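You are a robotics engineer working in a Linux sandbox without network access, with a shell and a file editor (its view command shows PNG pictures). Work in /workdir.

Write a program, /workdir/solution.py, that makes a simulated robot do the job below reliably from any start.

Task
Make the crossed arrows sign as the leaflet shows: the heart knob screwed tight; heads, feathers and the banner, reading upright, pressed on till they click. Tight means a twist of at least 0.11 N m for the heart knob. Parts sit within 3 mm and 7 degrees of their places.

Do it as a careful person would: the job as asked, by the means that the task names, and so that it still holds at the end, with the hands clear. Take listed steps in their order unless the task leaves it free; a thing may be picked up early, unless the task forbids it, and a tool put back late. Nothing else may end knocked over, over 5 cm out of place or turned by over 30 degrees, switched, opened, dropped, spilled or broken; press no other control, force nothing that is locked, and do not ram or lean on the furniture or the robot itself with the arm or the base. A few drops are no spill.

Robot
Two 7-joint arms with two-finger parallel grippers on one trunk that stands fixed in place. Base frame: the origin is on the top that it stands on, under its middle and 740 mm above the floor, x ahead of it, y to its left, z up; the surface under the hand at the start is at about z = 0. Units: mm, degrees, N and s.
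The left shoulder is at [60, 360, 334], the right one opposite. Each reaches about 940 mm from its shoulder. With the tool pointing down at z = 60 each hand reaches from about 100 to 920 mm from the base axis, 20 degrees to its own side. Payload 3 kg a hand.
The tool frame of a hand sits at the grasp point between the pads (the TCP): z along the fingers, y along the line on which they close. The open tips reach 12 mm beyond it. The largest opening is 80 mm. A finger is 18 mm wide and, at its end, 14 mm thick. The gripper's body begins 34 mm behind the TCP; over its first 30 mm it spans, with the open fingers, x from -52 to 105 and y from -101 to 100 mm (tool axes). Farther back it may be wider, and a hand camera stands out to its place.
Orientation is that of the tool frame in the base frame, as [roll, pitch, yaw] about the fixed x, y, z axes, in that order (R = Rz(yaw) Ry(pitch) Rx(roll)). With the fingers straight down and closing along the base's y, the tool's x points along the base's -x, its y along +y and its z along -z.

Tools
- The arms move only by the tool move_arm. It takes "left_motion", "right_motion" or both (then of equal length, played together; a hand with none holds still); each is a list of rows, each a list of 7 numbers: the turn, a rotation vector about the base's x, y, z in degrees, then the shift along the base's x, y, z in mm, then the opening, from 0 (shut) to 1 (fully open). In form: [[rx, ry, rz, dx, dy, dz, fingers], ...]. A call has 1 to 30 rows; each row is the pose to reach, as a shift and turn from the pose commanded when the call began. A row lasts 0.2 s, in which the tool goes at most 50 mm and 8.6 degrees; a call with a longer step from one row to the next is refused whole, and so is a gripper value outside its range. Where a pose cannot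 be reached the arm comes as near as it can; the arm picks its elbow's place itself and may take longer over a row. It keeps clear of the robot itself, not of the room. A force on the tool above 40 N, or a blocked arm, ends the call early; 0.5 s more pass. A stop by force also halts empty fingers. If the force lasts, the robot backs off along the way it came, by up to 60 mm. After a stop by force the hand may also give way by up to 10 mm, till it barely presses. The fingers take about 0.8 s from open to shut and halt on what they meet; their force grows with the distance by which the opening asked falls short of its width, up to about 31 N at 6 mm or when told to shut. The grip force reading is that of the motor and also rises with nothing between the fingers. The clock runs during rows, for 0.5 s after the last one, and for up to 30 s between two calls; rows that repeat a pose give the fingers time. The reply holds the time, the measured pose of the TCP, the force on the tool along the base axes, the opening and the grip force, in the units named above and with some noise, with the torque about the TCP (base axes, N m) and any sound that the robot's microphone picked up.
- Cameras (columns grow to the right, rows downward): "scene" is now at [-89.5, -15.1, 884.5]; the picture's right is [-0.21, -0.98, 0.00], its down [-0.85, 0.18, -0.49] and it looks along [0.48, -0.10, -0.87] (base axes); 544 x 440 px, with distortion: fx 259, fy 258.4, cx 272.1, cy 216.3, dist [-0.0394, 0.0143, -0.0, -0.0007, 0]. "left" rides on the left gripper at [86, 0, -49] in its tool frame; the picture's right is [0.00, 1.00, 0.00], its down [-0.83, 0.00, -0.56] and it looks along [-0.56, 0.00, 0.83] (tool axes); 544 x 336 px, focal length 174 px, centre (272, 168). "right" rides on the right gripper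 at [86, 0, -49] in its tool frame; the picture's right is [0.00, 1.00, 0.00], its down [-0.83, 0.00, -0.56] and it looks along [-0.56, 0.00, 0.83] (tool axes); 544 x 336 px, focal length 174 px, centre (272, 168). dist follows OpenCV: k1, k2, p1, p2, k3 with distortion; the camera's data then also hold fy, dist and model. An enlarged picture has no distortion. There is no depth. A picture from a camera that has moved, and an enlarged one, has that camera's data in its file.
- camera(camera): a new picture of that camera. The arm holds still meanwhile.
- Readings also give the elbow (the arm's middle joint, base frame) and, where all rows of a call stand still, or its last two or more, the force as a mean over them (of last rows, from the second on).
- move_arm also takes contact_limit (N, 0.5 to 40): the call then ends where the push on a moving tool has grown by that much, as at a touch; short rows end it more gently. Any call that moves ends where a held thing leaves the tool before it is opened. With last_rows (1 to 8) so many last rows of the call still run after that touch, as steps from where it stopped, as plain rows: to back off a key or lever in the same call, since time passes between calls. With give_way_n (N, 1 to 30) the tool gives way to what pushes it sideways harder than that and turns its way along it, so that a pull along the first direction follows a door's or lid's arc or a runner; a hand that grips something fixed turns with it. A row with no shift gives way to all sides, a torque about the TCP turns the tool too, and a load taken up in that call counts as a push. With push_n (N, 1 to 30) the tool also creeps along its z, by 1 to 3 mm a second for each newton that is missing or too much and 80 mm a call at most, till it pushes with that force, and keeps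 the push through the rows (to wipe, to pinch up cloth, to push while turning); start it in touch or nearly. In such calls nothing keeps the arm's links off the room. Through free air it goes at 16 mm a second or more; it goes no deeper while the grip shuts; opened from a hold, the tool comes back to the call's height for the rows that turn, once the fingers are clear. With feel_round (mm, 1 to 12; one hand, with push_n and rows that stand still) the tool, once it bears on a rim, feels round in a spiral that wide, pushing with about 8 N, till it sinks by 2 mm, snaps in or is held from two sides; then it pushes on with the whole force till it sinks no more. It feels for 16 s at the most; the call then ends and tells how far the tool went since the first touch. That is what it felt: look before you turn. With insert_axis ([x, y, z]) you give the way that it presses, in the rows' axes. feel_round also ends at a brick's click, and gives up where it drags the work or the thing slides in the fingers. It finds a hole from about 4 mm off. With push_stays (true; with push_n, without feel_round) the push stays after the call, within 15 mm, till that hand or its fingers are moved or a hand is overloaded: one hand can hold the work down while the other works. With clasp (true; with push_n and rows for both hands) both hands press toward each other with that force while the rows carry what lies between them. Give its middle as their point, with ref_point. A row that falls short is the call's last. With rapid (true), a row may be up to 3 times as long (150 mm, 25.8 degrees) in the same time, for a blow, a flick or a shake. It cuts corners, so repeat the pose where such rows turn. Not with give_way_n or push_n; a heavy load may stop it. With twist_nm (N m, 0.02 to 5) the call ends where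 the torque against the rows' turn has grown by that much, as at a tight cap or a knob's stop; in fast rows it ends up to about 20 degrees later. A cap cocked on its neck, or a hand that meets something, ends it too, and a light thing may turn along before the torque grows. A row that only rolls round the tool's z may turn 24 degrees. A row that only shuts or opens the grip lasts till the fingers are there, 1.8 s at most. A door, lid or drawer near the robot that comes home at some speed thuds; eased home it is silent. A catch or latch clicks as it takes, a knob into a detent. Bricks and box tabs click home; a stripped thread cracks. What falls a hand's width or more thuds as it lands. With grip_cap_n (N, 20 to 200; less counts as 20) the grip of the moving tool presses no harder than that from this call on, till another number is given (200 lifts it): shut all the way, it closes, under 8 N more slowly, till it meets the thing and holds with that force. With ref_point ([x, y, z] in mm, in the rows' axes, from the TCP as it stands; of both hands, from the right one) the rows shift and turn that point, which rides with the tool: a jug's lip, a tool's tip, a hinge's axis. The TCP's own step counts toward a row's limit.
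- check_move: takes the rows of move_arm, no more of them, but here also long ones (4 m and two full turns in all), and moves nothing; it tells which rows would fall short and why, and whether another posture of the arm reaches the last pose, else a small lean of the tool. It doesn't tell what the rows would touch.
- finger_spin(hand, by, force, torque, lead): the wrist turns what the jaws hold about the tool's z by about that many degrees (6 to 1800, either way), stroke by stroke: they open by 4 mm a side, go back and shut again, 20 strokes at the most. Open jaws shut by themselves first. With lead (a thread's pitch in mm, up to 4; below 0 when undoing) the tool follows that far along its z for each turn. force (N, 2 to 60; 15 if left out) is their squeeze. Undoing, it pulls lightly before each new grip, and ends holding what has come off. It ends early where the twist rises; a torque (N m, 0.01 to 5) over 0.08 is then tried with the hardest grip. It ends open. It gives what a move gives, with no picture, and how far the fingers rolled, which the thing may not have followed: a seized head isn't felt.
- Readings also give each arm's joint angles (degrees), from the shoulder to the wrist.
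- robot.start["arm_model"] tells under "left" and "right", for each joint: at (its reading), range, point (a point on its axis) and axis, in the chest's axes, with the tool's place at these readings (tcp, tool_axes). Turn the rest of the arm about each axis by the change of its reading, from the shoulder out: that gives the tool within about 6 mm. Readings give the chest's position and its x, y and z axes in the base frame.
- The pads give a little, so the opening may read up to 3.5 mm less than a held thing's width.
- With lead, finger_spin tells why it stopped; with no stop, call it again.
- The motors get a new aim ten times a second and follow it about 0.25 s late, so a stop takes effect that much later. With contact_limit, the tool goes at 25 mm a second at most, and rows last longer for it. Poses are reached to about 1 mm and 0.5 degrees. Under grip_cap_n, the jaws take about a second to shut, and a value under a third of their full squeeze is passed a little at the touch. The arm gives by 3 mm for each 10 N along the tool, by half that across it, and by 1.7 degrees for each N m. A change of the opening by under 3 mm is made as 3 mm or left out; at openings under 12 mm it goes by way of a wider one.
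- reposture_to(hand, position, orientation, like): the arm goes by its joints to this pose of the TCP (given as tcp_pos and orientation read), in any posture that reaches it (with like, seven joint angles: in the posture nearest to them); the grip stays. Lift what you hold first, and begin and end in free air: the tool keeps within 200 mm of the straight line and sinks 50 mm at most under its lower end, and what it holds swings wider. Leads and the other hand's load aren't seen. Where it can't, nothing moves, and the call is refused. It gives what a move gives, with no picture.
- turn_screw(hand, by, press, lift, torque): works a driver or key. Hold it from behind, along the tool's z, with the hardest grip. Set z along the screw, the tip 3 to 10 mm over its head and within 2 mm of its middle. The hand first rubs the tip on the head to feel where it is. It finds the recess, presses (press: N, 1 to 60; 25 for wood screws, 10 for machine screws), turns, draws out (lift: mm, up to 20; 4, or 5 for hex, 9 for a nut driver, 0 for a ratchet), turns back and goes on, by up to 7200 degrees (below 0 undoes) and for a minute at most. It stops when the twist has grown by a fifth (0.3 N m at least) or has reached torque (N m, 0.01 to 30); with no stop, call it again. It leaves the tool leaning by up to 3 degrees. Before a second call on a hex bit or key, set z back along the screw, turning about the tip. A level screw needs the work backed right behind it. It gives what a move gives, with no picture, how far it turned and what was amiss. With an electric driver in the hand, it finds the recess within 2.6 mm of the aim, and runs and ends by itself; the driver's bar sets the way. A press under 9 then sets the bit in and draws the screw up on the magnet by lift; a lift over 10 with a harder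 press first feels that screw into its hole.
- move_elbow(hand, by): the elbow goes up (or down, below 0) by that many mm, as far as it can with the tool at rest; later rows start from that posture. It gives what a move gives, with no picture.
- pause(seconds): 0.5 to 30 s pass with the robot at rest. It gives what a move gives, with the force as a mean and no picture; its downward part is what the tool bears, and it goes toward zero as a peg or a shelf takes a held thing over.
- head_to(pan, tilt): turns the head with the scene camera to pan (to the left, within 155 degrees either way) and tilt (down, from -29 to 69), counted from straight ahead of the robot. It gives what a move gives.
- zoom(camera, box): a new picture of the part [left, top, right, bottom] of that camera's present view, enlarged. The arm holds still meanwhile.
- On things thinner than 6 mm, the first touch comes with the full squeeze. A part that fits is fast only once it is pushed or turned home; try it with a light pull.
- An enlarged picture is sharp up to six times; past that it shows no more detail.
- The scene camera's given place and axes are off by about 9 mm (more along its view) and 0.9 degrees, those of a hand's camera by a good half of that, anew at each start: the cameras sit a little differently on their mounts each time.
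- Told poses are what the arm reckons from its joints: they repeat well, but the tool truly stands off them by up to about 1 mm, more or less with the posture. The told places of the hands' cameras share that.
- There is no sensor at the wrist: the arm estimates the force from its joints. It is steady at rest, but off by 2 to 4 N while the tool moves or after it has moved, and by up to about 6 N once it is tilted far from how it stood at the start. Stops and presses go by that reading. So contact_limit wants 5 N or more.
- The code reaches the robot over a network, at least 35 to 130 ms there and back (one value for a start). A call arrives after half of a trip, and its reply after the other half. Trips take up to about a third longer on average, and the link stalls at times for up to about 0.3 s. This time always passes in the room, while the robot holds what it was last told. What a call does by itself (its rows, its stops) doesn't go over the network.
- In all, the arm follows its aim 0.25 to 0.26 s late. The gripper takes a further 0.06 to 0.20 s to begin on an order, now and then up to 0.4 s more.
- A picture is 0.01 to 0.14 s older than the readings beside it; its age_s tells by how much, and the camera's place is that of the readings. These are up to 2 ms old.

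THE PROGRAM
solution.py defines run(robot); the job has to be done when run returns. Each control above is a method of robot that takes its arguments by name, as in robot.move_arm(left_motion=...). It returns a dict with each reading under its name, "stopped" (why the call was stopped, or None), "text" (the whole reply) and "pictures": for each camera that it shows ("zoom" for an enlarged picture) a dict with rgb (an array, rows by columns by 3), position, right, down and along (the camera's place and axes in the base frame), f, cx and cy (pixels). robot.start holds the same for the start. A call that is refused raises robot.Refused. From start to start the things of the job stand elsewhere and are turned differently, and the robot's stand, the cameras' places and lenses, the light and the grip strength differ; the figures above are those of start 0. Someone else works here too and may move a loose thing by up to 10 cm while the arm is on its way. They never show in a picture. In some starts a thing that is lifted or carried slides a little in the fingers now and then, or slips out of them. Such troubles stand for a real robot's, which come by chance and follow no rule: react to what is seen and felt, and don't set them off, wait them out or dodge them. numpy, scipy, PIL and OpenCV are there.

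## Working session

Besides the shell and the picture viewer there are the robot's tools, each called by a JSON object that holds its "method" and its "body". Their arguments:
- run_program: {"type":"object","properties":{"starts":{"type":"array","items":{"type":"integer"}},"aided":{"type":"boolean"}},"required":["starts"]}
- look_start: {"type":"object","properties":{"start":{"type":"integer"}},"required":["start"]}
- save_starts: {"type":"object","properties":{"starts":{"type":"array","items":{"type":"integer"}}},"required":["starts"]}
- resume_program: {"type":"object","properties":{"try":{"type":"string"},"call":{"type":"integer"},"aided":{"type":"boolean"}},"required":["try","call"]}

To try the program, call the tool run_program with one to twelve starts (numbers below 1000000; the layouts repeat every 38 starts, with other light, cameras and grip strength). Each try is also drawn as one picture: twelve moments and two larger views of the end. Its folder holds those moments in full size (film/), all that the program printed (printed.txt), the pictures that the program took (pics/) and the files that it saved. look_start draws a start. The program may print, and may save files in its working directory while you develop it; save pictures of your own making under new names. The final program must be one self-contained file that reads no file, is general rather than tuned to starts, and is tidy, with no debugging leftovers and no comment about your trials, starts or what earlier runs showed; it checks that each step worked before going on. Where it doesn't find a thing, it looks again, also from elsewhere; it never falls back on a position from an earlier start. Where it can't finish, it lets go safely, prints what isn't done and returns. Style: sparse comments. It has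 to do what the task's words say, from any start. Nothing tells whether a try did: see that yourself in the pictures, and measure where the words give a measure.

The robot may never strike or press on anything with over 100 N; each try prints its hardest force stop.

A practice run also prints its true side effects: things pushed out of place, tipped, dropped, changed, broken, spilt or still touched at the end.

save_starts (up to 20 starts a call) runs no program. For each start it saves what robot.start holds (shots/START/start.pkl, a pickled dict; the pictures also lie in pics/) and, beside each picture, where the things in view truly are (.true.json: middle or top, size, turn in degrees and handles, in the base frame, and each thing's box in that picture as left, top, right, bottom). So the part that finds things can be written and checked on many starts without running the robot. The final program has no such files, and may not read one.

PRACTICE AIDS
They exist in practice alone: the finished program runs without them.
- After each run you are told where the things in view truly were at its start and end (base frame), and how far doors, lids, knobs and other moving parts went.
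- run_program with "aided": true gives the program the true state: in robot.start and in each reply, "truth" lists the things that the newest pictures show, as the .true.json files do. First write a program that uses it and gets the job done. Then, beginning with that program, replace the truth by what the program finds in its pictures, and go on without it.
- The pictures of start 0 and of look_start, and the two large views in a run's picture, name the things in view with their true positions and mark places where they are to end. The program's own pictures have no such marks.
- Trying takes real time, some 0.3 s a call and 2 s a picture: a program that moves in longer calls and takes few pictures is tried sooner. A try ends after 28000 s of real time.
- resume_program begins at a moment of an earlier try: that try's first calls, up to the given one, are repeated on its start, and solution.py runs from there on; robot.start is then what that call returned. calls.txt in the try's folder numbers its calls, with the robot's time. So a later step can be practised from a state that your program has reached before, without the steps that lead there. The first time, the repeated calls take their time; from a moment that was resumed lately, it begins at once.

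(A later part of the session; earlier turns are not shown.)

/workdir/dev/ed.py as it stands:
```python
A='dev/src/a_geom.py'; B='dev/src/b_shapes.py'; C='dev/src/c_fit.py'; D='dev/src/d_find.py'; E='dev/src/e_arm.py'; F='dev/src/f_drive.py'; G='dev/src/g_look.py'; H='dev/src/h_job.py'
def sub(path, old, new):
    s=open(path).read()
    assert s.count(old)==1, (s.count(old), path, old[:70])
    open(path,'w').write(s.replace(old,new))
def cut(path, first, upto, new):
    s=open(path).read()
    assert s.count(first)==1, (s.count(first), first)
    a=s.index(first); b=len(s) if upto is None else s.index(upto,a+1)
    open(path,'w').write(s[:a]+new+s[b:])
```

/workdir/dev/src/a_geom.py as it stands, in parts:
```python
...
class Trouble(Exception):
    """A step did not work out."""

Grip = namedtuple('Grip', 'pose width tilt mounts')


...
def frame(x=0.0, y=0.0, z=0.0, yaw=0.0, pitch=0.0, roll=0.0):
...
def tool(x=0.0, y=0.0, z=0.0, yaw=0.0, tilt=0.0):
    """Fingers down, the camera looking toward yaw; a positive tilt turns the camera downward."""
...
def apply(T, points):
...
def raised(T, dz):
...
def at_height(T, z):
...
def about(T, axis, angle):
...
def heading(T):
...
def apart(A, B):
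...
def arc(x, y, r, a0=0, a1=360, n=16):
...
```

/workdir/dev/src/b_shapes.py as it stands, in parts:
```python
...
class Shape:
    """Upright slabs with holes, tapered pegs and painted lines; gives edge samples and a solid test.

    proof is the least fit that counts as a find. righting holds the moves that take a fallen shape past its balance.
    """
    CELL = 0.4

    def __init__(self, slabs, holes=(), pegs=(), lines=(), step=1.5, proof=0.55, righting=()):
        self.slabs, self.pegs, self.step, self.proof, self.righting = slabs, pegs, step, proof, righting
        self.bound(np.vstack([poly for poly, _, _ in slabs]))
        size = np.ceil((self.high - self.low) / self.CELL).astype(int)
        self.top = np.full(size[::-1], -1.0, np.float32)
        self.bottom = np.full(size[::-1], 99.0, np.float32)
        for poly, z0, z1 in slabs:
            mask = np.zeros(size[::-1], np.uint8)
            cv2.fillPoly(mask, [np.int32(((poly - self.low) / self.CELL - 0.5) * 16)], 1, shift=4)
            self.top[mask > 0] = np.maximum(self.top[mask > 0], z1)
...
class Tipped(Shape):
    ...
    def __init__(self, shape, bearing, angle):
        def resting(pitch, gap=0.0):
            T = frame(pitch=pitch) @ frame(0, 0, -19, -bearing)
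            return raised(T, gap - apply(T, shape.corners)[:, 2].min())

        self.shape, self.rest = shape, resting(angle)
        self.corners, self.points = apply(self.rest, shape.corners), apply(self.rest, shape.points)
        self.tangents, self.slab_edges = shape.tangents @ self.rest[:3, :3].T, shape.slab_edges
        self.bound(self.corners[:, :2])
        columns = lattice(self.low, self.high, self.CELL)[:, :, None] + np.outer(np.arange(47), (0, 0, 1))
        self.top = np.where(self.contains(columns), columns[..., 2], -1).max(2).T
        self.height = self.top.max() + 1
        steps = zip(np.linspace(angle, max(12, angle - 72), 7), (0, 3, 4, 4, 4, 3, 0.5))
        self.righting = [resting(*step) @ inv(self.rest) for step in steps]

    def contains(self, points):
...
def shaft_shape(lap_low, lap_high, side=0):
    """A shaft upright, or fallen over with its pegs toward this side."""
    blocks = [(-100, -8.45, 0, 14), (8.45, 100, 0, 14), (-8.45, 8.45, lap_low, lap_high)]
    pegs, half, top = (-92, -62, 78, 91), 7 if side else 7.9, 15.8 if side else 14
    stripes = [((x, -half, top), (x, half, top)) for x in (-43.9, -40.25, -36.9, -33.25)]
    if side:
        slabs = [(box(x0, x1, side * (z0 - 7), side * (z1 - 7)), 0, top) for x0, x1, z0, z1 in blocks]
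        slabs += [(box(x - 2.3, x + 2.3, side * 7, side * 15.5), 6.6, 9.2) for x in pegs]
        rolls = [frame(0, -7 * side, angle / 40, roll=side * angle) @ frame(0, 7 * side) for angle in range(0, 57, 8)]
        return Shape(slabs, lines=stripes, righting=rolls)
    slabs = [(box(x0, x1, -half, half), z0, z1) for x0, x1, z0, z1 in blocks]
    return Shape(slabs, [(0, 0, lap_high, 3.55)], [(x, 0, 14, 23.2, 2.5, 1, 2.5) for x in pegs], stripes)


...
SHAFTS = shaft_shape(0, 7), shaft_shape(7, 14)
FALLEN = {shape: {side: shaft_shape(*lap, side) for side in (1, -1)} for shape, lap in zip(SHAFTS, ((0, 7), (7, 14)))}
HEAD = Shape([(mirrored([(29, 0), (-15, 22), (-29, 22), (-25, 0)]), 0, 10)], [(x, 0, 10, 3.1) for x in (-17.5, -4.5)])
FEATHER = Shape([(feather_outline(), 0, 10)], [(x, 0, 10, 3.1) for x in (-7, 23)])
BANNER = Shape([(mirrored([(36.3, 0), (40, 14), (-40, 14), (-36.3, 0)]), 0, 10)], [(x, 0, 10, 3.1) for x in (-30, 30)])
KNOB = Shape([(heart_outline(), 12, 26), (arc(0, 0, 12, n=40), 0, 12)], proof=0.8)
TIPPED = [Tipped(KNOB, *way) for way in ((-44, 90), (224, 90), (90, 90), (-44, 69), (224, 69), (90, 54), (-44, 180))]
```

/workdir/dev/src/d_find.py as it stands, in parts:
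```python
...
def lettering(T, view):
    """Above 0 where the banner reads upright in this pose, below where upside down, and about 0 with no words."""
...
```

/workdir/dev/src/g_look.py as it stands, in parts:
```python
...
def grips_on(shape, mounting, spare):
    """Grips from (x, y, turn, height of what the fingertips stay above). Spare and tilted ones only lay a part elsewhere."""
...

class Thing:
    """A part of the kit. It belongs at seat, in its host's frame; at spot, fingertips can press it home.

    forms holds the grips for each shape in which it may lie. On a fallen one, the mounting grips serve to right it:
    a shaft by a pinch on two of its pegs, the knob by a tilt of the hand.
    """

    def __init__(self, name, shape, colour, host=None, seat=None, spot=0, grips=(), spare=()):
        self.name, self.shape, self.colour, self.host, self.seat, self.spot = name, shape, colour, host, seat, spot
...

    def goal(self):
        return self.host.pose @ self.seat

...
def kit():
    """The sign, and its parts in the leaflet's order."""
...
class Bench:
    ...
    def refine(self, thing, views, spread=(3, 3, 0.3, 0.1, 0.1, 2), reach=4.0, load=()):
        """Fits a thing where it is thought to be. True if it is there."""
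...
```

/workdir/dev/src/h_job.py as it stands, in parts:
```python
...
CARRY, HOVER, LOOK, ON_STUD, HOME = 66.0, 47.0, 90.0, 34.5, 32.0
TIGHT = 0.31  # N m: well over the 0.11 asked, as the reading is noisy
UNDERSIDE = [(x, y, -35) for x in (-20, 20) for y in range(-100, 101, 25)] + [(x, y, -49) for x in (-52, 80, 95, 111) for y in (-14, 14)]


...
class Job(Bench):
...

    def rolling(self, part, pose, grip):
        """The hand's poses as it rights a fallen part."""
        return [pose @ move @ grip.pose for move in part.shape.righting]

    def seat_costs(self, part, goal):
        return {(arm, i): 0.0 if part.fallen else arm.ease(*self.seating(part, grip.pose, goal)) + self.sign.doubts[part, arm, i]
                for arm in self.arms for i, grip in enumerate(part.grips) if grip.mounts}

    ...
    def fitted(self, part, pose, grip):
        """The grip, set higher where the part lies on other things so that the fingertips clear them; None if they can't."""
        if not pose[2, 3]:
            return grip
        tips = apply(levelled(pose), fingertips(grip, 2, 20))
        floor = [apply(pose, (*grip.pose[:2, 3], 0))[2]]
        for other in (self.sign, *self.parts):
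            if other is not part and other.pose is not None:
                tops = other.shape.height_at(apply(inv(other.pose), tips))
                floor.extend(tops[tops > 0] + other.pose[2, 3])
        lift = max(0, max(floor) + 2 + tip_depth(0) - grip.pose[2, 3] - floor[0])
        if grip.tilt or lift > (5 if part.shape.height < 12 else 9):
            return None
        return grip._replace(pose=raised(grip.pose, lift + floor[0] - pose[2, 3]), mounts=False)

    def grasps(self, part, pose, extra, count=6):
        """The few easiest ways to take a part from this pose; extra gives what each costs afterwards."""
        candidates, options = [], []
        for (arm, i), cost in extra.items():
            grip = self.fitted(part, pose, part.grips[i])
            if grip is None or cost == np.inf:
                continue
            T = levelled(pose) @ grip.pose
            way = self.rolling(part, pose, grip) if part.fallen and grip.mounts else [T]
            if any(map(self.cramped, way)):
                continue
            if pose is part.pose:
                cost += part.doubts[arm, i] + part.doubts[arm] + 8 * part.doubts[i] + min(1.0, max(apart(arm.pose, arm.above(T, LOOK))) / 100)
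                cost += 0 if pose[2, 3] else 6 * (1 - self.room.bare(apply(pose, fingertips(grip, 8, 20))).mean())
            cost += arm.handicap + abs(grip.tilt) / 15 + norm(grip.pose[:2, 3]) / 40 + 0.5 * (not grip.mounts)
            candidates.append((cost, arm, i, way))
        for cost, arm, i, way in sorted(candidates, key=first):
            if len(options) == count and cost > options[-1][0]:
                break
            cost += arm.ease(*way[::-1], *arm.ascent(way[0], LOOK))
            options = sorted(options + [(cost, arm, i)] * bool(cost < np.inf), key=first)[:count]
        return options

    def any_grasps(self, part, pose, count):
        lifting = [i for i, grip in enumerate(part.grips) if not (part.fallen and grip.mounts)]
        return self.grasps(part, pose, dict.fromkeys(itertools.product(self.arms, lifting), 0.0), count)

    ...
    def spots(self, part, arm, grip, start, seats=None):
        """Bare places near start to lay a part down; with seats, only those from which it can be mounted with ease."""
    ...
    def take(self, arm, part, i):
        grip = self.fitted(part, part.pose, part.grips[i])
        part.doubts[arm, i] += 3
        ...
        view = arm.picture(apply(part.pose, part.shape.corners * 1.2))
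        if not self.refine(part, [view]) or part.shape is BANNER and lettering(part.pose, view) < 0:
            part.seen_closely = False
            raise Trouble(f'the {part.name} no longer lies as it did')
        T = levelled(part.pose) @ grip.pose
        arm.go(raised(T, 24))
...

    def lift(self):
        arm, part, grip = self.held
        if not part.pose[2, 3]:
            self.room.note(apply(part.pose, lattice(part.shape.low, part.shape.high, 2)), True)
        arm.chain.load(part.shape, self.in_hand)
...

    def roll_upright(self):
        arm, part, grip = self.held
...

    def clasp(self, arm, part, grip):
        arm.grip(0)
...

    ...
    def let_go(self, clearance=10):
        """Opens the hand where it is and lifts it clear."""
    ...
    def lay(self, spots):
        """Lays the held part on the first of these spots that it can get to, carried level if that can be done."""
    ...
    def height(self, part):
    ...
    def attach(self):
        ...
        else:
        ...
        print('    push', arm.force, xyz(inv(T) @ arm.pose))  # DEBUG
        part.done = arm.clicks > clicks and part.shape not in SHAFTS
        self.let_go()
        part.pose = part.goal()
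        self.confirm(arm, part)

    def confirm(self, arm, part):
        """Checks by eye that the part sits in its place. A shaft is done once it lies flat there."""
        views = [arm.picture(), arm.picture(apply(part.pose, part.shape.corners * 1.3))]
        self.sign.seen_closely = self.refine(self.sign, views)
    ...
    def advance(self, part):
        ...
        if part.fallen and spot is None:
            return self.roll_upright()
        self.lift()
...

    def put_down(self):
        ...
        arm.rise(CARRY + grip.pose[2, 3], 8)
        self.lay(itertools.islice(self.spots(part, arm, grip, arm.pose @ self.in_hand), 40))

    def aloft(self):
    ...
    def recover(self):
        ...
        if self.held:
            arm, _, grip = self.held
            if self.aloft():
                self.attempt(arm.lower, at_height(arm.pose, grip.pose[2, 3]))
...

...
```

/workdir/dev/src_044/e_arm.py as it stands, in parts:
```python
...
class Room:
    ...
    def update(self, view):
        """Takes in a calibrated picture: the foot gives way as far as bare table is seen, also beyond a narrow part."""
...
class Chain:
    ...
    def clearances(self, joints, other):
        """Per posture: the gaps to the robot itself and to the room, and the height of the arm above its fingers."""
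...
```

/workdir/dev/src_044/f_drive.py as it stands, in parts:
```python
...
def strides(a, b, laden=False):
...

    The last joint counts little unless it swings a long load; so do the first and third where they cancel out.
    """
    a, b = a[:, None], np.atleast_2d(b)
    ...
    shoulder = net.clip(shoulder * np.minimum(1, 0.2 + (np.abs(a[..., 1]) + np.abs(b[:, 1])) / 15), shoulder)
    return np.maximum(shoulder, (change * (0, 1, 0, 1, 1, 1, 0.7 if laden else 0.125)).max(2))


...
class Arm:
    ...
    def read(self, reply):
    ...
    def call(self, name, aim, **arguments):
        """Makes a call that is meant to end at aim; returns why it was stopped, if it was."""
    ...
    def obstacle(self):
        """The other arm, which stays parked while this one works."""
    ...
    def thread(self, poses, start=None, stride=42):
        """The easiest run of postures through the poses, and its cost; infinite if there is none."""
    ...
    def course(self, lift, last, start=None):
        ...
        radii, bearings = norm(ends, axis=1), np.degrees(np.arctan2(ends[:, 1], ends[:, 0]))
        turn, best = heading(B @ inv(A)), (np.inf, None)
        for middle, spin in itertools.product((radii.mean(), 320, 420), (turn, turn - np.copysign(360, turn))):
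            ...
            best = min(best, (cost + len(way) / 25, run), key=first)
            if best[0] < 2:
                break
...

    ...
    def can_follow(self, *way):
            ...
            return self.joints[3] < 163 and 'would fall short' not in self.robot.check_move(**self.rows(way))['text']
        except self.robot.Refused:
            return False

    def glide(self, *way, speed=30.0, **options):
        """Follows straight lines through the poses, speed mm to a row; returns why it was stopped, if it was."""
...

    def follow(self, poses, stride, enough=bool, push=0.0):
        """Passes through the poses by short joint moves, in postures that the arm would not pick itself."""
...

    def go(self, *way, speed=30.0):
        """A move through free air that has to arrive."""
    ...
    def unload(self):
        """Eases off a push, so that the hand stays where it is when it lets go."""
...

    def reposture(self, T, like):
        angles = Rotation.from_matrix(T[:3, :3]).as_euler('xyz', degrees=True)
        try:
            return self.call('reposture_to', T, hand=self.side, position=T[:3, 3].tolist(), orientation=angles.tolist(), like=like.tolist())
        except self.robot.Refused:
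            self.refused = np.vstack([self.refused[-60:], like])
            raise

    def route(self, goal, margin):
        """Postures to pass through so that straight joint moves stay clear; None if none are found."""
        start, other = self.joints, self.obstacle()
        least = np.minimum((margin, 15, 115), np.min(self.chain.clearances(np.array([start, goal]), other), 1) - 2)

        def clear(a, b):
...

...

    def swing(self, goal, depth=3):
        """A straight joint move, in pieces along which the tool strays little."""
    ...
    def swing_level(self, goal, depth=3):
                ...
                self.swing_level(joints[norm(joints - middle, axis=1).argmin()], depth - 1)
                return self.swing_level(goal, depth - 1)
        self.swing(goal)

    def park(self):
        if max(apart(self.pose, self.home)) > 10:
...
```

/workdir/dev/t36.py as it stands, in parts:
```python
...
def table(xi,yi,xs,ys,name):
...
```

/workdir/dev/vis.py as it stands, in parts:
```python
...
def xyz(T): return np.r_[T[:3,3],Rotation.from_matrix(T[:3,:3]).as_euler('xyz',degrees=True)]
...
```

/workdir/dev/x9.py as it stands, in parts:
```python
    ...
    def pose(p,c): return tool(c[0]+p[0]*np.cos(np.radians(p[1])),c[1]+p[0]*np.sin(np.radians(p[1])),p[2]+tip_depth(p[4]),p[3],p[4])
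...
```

```bash
cd /workdir/dev; head -5 t5.py | cut -c1-150; (OMP_NUM_THREADS=1 python3 t19.py $(seq 0 37) > base19.txt 2>&1 &) ; sleep 8; cd ..; python3 - <<'P'
exec(open('dev/ed.py').read())
sub(A,'''Grip = namedtuple('Grip', 'pose width tilt mounts')
''','''class Blocked(Trouble):
    """A joint move was not made, as its way is not clear."""


# A grip that mounts a fallen part rights it instead, by taking the hand through the poses of way.
Grip = namedtuple('Grip', 'pose width tilt mounts way', defaults=[()])
''')
# wraps
sub(F,'''    The last joint counts little unless it swings a long load; so do the first and third where they cancel out.
''','''    The last joint counts little unless it swings a long load or far round; so do the first and third where they
    cancel out.
''')
sub(F,'''    return np.maximum(shoulder, (change * (0, 1, 0, 1, 1, 1, 0.7 if laden else 0.125)).max(2))
''','''    wrist = change[..., 6] * np.where(laden | (change[..., 6] > 180), 0.7, 0.125)
    return np.max([shoulder, wrist, change[..., [1, 3, 4, 5]].max(2)], 0)
''')
cut(F,"        turn, best = heading(B @ inv(A)), (np.inf, None)","            if best[0] < 2:",'''        turn, best, t = heading(B @ inv(A)), (np.inf, None), np.linspace(0, 1, 201)
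        spins = turn, turn - np.copysign(360, turn)
        for delay, middle, spin in itertools.product((0, 0.3), (radii.mean(), 320, 420), spins):
            if delay and best[1]:
                break
            radius = np.interp(t, (0, 0.35, 0.65, 1), (radii[0], middle, middle, radii[1]))
            places = self.base + radius[:, None] * arc(0, 0, 1, *bearings, len(t))
            yaws = np.interp(t, (delay, 1 - delay), (0, spin))
            steps = np.cumsum(norm(np.diff(places, axis=0), axis=1) / 40 + np.abs(np.diff(yaws)) / 20) // 1
            way = [frame(*places[k] - A[:2, 3]) @ about(at_height(A, max(A[2, 3], B[2, 3])), A[:2, 3], yaws[k])
                   for k in np.flatnonzero(np.diff(steps)) + 1]
            cost, run = self.thread([*lift, *way, *last], start)
            best = min(best, (cost + len(way) / 35, run), key=first)
''')
s=open(F).read()
a=s.index("    def follow("); s=s[:a]+s[a:].replace("except self.robot.Refused:\n                continue","except Blocked:\n                continue"); open(F,'w').write(s)
cut(F,"    def reposture(self, T, like):","    def route(",'''    def reposture(self, T, like):
        angles = Rotation.from_matrix(T[:3, :3]).as_euler('xyz', degrees=True).tolist()
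        try:
            return self.call('reposture_to', T, hand=self.side, position=T[:3, 3].tolist(), orientation=angles,
                             like=like.tolist())
        except self.robot.Refused:
            return self.shun(like)

    def shun(self, posture):
        self.refused = np.vstack([self.refused[-60:], posture])
        raise Blocked(f'the {self.side} arm cannot take that posture')

''')
sub(F,'''                return self.swing_level(goal, depth - 1)
        self.swing(goal)
''','''                return self.swing_level(goal, depth - 1)
        room = self.chain.clearances(np.linspace(self.joints, goal, 9), self.obstacle())[1]
        return self.swing(goal) if room.min() > min(0, room[0] - 2) else self.shun(goal)
''')
# righting ways live in the grips
sub(B,'''    """Upright slabs with holes, tapered pegs and painted lines; gives edge samples and a solid test.

    proof is the least fit that counts as a find. righting holds the moves that take a fallen shape past its balance.
    """''','''    """Upright slabs with holes, tapered pegs and painted lines. proof is the least fit that counts as a find."""''')
sub(B,", proof=0.55, righting=()):",", proof=0.55):")
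sub(B,"self.slabs, self.pegs, self.step, self.proof, self.righting = slabs, pegs, step, proof, righting","self.slabs, self.pegs, self.step, self.proof = slabs, pegs, step, proof")
sub(B,'''        rolls = [frame(0, -7 * side, angle / 40, roll=side * angle) @ frame(0, 7 * side) for angle in range(0, 57, 8)]
        return Shape(slabs, lines=stripes, righting=rolls)
''','''        return Shape(slabs, lines=stripes)
''')
cut(B,"        def resting(pitch, gap=0.0):","        self.corners, self.points = apply(self.rest",'''        rest = frame(pitch=angle) @ frame(0, 0, -19, -bearing)
        self.shape, self.angle, self.rest = shape, angle, raised(rest, -apply(rest, shape.corners)[:, 2].min())
''')
sub(B,'''        steps = zip(np.linspace(angle, max(12, angle - 72), 7), (0, 3, 4, 4, 4, 3, 0.5))
        self.righting = [resting(*step) @ inv(self.rest) for step in steps]
''','')
cut(G,"class Thing:","    def goal(self):",'''def tilting(shape, grip, angle):
    """The grip with a way on which the hand tilts by this angle, keeping the part and itself just clear of the table."""
    way = []
    for turn, gap in zip(np.linspace(0, angle, 8), (0, 3, 4, 4, 4, 4, 3, 0.5)):
        T = grip.pose @ frame(pitch=turn)
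        lowest = apply(T @ inv(grip.pose), shape.corners)[:, 2].min()
        way.append(raised(T, max(gap - lowest, 12 - apply(T, (-52, 0, -49))[2])))
    return grip._replace(mounts=True, way=way)


def shaft_grips(fallen, side):
    """A fallen shaft is pinched by two of its pegs and rolled over its far edge."""
    rolls = [frame(0, -7 * side, angle / 40, roll=side * angle) @ frame(0, 7 * side) for angle in range(0, 57, 8)]
    pinches = [(tool(x, 17.2 * side, 13.8, -90 * side), width) for x, width in ((-77, 35), (84.5, 18))]
    lifting = grips_on(fallen, (), [(x, 0, 0, 0) for x in (-22, 22, -45, 60)])
    return [Grip(T, width, 0, True, [roll @ T for roll in rolls]) for T, width in pinches] + lifting


def knob_grips(tipped):
    """A tipped knob is tilted back, as far as the hand can."""
    along = grips_on(tipped, (), [(0, 0, 0, 0)])
    angles = [-grip.pose[1, 1] * min(tipped.angle - 12, 72) for grip in along]
    righting = [tilting(tipped, *way) for way in zip(along, angles) if -28 < way[0].tilt + way[1] < 46]
    high = [(0, 0, 0, 13), (0, 0, 90, 13)] * bool(tipped.height > 35)
    return righting + along + grips_on(tipped, (), [(0, 0, 90, 0), *high])


def flipping_grips(shape):
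    """A flat part that lies face down is taken by one end, stood on the other and leant past its balance."""
    ends = [(x, 0, 0, 0) for x in {HEAD: [-25], FEATHER: [-28, 17], BANNER: [-30, 30]}.get(shape, [])]
    inward = [grip for grip in grips_on(shape, (), ends) if grip.pose[0, 3] * grip.pose[0, 0] > 0]
    return [tilting(shape, grip, 106) for grip in inward if grip.tilt < -15]


class Thing:
    """A part of the kit. It belongs at seat, in its host's frame; at spot, fingertips can press it home.

    forms holds the grips for each shape in which it may lie.
    """

    def __init__(self, name, shape, colour, host=None, seat=None, spot=0, grips=(), spare=()):
        self.name, self.shape, self.colour, self.host, self.seat, self.spot = name, shape, colour, host, seat, spot
        self.pose, self.placed, self.done, self.dropped, self.face_down = None, False, False, False, False
        self.doubts, self.decoys, self.relays, self.seen_closely = Counter(), [], 0, False
        self.upright, self.forms = shape, {shape: grips_on(shape, grips, spare)}
        self.forms.update((fallen, shaft_grips(fallen, side)) for side, fallen in FALLEN.get(shape, {}).items())
        self.forms.update((tipped, knob_grips(tipped)) for tipped in TIPPED if shape is KNOB)
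        self.flips = [grip._replace(mounts=False) for grip in self.forms[shape]] + flipping_grips(shape)
        self.extent = np.vstack([form.corners for form in self.forms])

    @property
    def grips(self):
        return self.flips if self.face_down else self.forms[self.shape]

    @property
    def fallen(self):
        return self.face_down or self.shape is not self.upright

''')
cut(H,"    def rolling(self, part, pose, grip):","    def seat_costs(","")
sub(H,"way = self.rolling(part, pose, grip) if part.fallen and grip.mounts else [T]","way = [pose @ step for step in grip.way] or [T]")
sub(H,"            way = self.rolling(part, pose, grip)\n","            way = [pose @ step for step in grip.way]\n")
sub(H,"lifting = [i for i, grip in enumerate(part.grips) if not (part.fallen and grip.mounts)]","lifting = [i for i, grip in enumerate(part.grips) if not grip.way]")
cut(H,"    def roll_upright(self):","    def clasp(",'''    def right(self):
        """Turns the held part back the way it belongs."""
        arm, part, grip = self.held
        arm.glide(*[part.pose @ step for step in grip.way[1:]], speed=4, contact_limit=15)
        print('   rolled', xyz(arm.pose), arm.force, arm.width)  # DEBUG
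        self.let_go()
        part.shape, part.face_down = part.upright, False

''')
sub(H,"return self.roll_upright()","return self.right()")
sub(H,"        if grip.tilt or lift > (5 if part.shape.height < 12 else 9):","        if grip.tilt or grip.way or lift > (5 if part.shape.height < 12 else 9):")
sub(H,'''        if not self.refine(part, [view]) or part.shape is BANNER and lettering(part.pose, view) < 0:
            part.seen_closely = False
            raise Trouble(f'the {part.name} no longer lies as it did')
''','''        if not self.refine(part, [view]) or not self.reads_right(part, view):
            part.seen_closely = False
            raise Trouble(f'the {part.name} does not lie as was thought')
''')
sub(H,'''    def lift(self):''','''    def reads_right(self, part, view):
        """Whether the banner's words lie as expected. Notes it if they are hidden underneath."""
        if part.shape is not BANNER:
            return True
        words, was_down = lettering(part.pose, view), part.face_down
        part.face_down = part.dropped and abs(words) < 0.25
        print('   words', round(words, 2))  # DEBUG
        return part.face_down == was_down and (was_down or words > 0)

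    def lift(self):''')
sub(H,'''        part.done = arm.clicks > clicks and part.shape not in SHAFTS
        self.let_go()
''','''        part.done = arm.clicks > clicks and part.shape not in SHAFTS
        if part.dropped and not part.done and part.shape in (HEAD, FEATHER):
            part.placed, part.face_down = False, True
            arm.unload()
            arm.go(raised(T, HOVER - self.height(part)), speed=3)
            raise Trouble(f'the {part.name} does not click, so it has landed face down')
        self.let_go()
''')
sub(H,'''        self.lay(itertools.islice(self.spots(part, arm, grip, arm.pose @ self.in_hand), 40))
''','''        seats = self.seat_costs(part, None) if part.face_down else None
        self.lay(itertools.islice(self.spots(part, arm, grip, arm.pose @ self.in_hand, seats), 40))
''')
sub(H,'''            arm, _, grip = self.held
            if self.aloft():''','''            arm, part, grip = self.held
            part.dropped |= arm.width < grip.width - 8 or self.aloft()
            if self.aloft():''')
sub(H,'''UNDERSIDE = [(x, y, -35) for x in (-20, 20) for y in range(-100, 101, 25)] + [(x, y, -49) for x in (-52, 80, 95, 111) for y in (-14, 14)]
''','''UNDERSIDE = [*itertools.product((-20, 20), range(-100, 101, 25), [-35]),
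             *itertools.product((-52, 80, 95, 111), (-14, 14), [-49]),
             *itertools.product([-52], (-25, 25), (-90, -130, -170, -210))]
''')
P
grep -n "Refused\|Blocked" dev/src/*.py; cat > dev/t91.py <<'P'
from vis import *
s,parts=kit()
for k in parts[0],parts[2],parts[3],parts[5],parts[7]:
  for f,G in [*k.forms.items(),(k.shape,k.flips)]:
    for g in G:
        if g.way:
            W=g.way
            tips=[apply(w,[(x,0,12) for x in (-9,9)])[:,2].min() for w in W]
            under=[apply(w,UNDERSIDE)[:,2].min() for w in W]
            low=[apply(w@inv(g.pose),f.corners)[:,2].min() for w in W]
            print(k.name,g.tilt,round(g.width,1),g.pose[:3,3].round(),'end tilt',np.degrees(np.arcsin(W[-1][2,0])).round(),'z',W[-1][2,3].round(),'tips',round(min(tips),1),'under',np.round(min(under)),'gap',np.round(low[-3:]), 'start off',apart(W[0],g.pose)[0].round(1))
P
cd dev; python3 t91.py | awk 'NR<3 || NR>22'
```

```text
from vis import *
import time
names=['round sign','white arrow shaft','brown arrow shaft','heart knob','white arrow head','brown arrow head','white arrow feather','brown arrow feat
def layout(s):
    T={}
dev/src/a_geom.py:16:class Blocked(Trouble):
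dev/src/f_drive.py:143:        except self.robot.Refused:
dev/src/f_drive.py:171:            except Blocked:
dev/src/f_drive.py:211:            except Blocked:
dev/src/f_drive.py:248:        except self.robot.Refused:
dev/src/f_drive.py:253:        raise Blocked(f'the {self.side} arm cannot take that posture')
dev/src/f_drive.py:300:            except Blocked:
dev/src/f_drive.py:323:            except Blocked:
white shaft 0 35 [-77.  17.  14.] end tilt 56.0 z 29.0 tips 1.8 under 13.0 gap [1. 1. 1.] start off 0.0
white shaft 0 18 [84. 17. 14.] end tilt 56.0 z 29.0 tips 1.8 under 13.0 gap [1. 1. 1.] start off 0.0
heart knob -10 49.6 [ 0.  0. 15.] end tilt 32.0 z 17.0 tips 2.0 under 31.0 gap [4. 3. 0.] start off 0.0
heart knob -20 49.6 [ 0.  0. 16.] end tilt 22.0 z 18.0 tips 2.0 under 24.0 gap [4. 3. 1.] start off 0.0
heart knob -27 49.6 [ 0.  0. 17.] end tilt 15.0 z 18.0 tips 2.0 under 10.0 gap [4. 3. 0.] start off 0.0
heart knob 45 43.6 [ 0.  5. 17.] end tilt -27.0 z 22.0 tips 2.0 under 15.0 gap [4. 3. 0.] start off 0.0
heart knob -27 43.6 [ 0.  5. 17.] end tilt 45.0 z 22.0 tips 2.0 under 10.0 gap [4. 3. 0.] start off 0.0
white head -20 44.0 [-25.   0.  16.] end tilt 86.0 z 60.0 tips 2.0 under 12.0 gap [ 4.  3. 10.] start off 0.0
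white head -27 44.0 [-25.   0.  17.] end tilt 79.0 z 54.0 tips 2.0 under 10.0 gap [4. 3. 4.] start off 0.0
white feather -20 44.0 [-28.   0.  16.] end tilt 86.0 z 62.0 tips 2.0 under 14.0 gap [4. 3. 0.] start off 0.0
white feather -27 44.0 [-28.   0.  17.] end tilt 79.0 z 62.0 tips 2.0 under 10.0 gap [4. 3. 0.] start off 0.0
white feather -20 44.0 [17.  0. 16.] end tilt 86.0 z 60.0 tips 2.0 under 12.0 gap [4. 3. 9.] start off 0.0
white feather -27 44.0 [17.  0. 17.] end tilt 79.0 z 54.0 tips 2.0 under 10.0 gap [4. 3. 3.] start off 0.0
banner -20 28.0 [-30.   0.  16.] end tilt 86.0 z 66.0 tips 2.0 under 18.0 gap [4. 3. 0.] start off 0.0
banner -27 28.0 [-30.   0.  17.] end tilt 79.0 z 66.0 tips 2.0 under 10.0 gap [4. 3. 0.] start off 0.0
banner -20 28.0 [30.  0. 16.] end tilt 86.0 z 66.0 tips 2.0 under 18.0 gap [4. 3. 0.] start off 0.0
banner -27 28.0 [30.  0. 17.] end tilt 79.0 z 66.0 tips 2.0 under 10.0 gap [4. 3. 0.] start off 0.0
```

```bash
cd /workdir; ls dev dev/src; wc -l dev/src/*.py; cat dev/final.sh; cat dev/mk.sh; cat dev/ed.py; tail -5 dev/base19.txt
```

```text
dev:
base19.txt
cl.py
clean_044.py
dbg.py
ed.py
final.sh
fv.py
geo.py
kin0.py
lib0.py
m0.png
m1.png
m2.png
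m2.py
m3.png
m3.py
mk.sh
mont.py
pk.py
pre0.py
replay.py
rp.py
sb.sh
src
src_030
src_032
src_033
src_036
src_039
src_044
survey.py
t1.py
t10.py
t11.py
t12.py
t13.py
t14.py
t15.py
t16.py
t17.py
t18.py
t19.py
t2.py
t20.py
t21.py
t22.py
t23.py
t24.py
t25.py
t26.py
t27.py
t28.py
t29.py
t3.py
t30.py
t31.py
t32.py
t33.py
t34.py
t35.py
t36.py
t37.py
t38.py
t39.py
t4.py
t40.py
t41.py
t42.py
t43.py
t44.py
t45.py
t46.py
t47.py
t48.py
t49.py
t5.py
t50.py
t51.py
t52.py
t53.py
t54.py
t55.py
t56.py
t57.py
t58.py
t59.py
t6.py
t60.py
t61.py
t62.py
t63.py
t64.py
t65.py
t66.py
t67.py
t68.py
t69.py
t7.py
t70.py
t71.py
t72.py
t73.py
t74.py
t75.py
t76.py
t77.py
t78.py
t79.py
t8.py
t80.py
t9.py
t90.py
t91.py
t92.py
t93.py
tr.sh
v.png
v1.png
v2.png
vis.py
x1.py
x10.py
x11.py
x12.py
x13.py
x14.py
x15.py
x16.py
x2.py
x3.py
x4.py
x5.py
x6.py
x7.py
x8.py
x9.py

dev/src:
a_geom.py
b_shapes.py
c_fit.py
d_find.py
e_arm.py
f_drive.py
g_look.py
h_job.py
   119 dev/src/a_geom.py
   142 dev/src/b_shapes.py
   147 dev/src/c_fit.py
   121 dev/src/d_find.py
   177 dev/src/e_arm.py
   384 dev/src/f_drive.py
   341 dev/src/g_look.py
   776 dev/src/h_job.py
  2207 total
#!/bin/bash
# final.sh: the clean build
cd /workdir; cat dev/src/[a-z]_*.py | grep -v "# DEBUG$" > solution.py; python3 -m py_compile solution.py
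python3 - <<'P'
import ast,builtins,re
src=open('/workdir/solution.py').read(); t=ast.parse(src)
stored={n.id for n in ast.walk(t) if isinstance(n,ast.Name) and isinstance(n.ctx,ast.Store)}|{n.name for n in ast.walk(t) if isinstance(n,(ast.FunctionDef,ast.ClassDef))}|{a.arg for a in ast.walk(t) if isinstance(a,ast.arg)}|{(a.asname or a.name) for n in ast.walk(t) if isinstance(n,(ast.Import,ast.ImportFrom)) for a in n.names}|{h.name for h in ast.walk(t) if isinstance(h,ast.ExceptHandler)}
loaded={n.id for n in ast.walk(t) if isinstance(n,ast.Name) and isinstance(n.ctx,ast.Load)}
attrs={n.attr for n in ast.walk(t) if isinstance(n,ast.Attribute) and isinstance(n.ctx,ast.Load)}
print('undefined',loaded-stored-set(dir(builtins)))
print('unused',{s for s in stored if s and s not in loaded and s not in attrs}-{'run','_','__init__'})
print('unread attrs',{n.attr for n in ast.walk(t) if isinstance(n,ast.Attribute) and isinstance(n.ctx,ast.Store)}-attrs)
for f in ast.walk(t):
    if isinstance(f,ast.FunctionDef):
        s={n.id for n in ast.walk(f) if isinstance(n,ast.Name) and isinstance(n.ctx,ast.Store)}|{a.arg for a in f.args.args}; l={n.id for n in ast.walk(f) if isinstance(n,ast.Name) and isinstance(n.ctx,ast.Load)}
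        if s-l-{'_','self'}: print('  local unused',f.name,s-l-{'_','self'})
L=src.splitlines(); print(len(L),'lines;',sum(len(l)>120 for l in L),'over 120;',sum(len(l)>130 for l in L),'over 130;','DEBUG' in src, len(re.findall(r'print\(',src)),'prints')
P
#!/bin/bash
# mk.sh tail.py : solution.py = src + debug hooks + tail
cd /workdir; cat dev/src/[a-z]_*.py dev/dbg.py "$1" > solution.py; python3 -m py_compile solution.py
A='dev/src/a_geom.py'; B='dev/src/b_shapes.py'; C='dev/src/c_fit.py'; D='dev/src/d_find.py'; E='dev/src/e_arm.py'; F='dev/src/f_drive.py'; G='dev/src/g_look.py'; H='dev/src/h_job.py'
def sub(path, old, new):
    s=open(path).read()
    assert s.count(old)==1, (s.count(old), path, old[:70])
    open(path,'w').write(s.replace(old,new))
def cut(path, first, upto, new):
    s=open(path).read()
    assert s.count(first)==1, (s.count(first), first)
    a=s.index(first); b=len(s) if upto is None else s.index(upto,a+1)
    open(path,'w').write(s[:a]+new+s[b:])
0 sign [332 -38 -87] r l rrelay0 lrelay-27 r l r l 12s
1 sign [364 -92 -90] r l l lrelay-27 r r l r 9s
```

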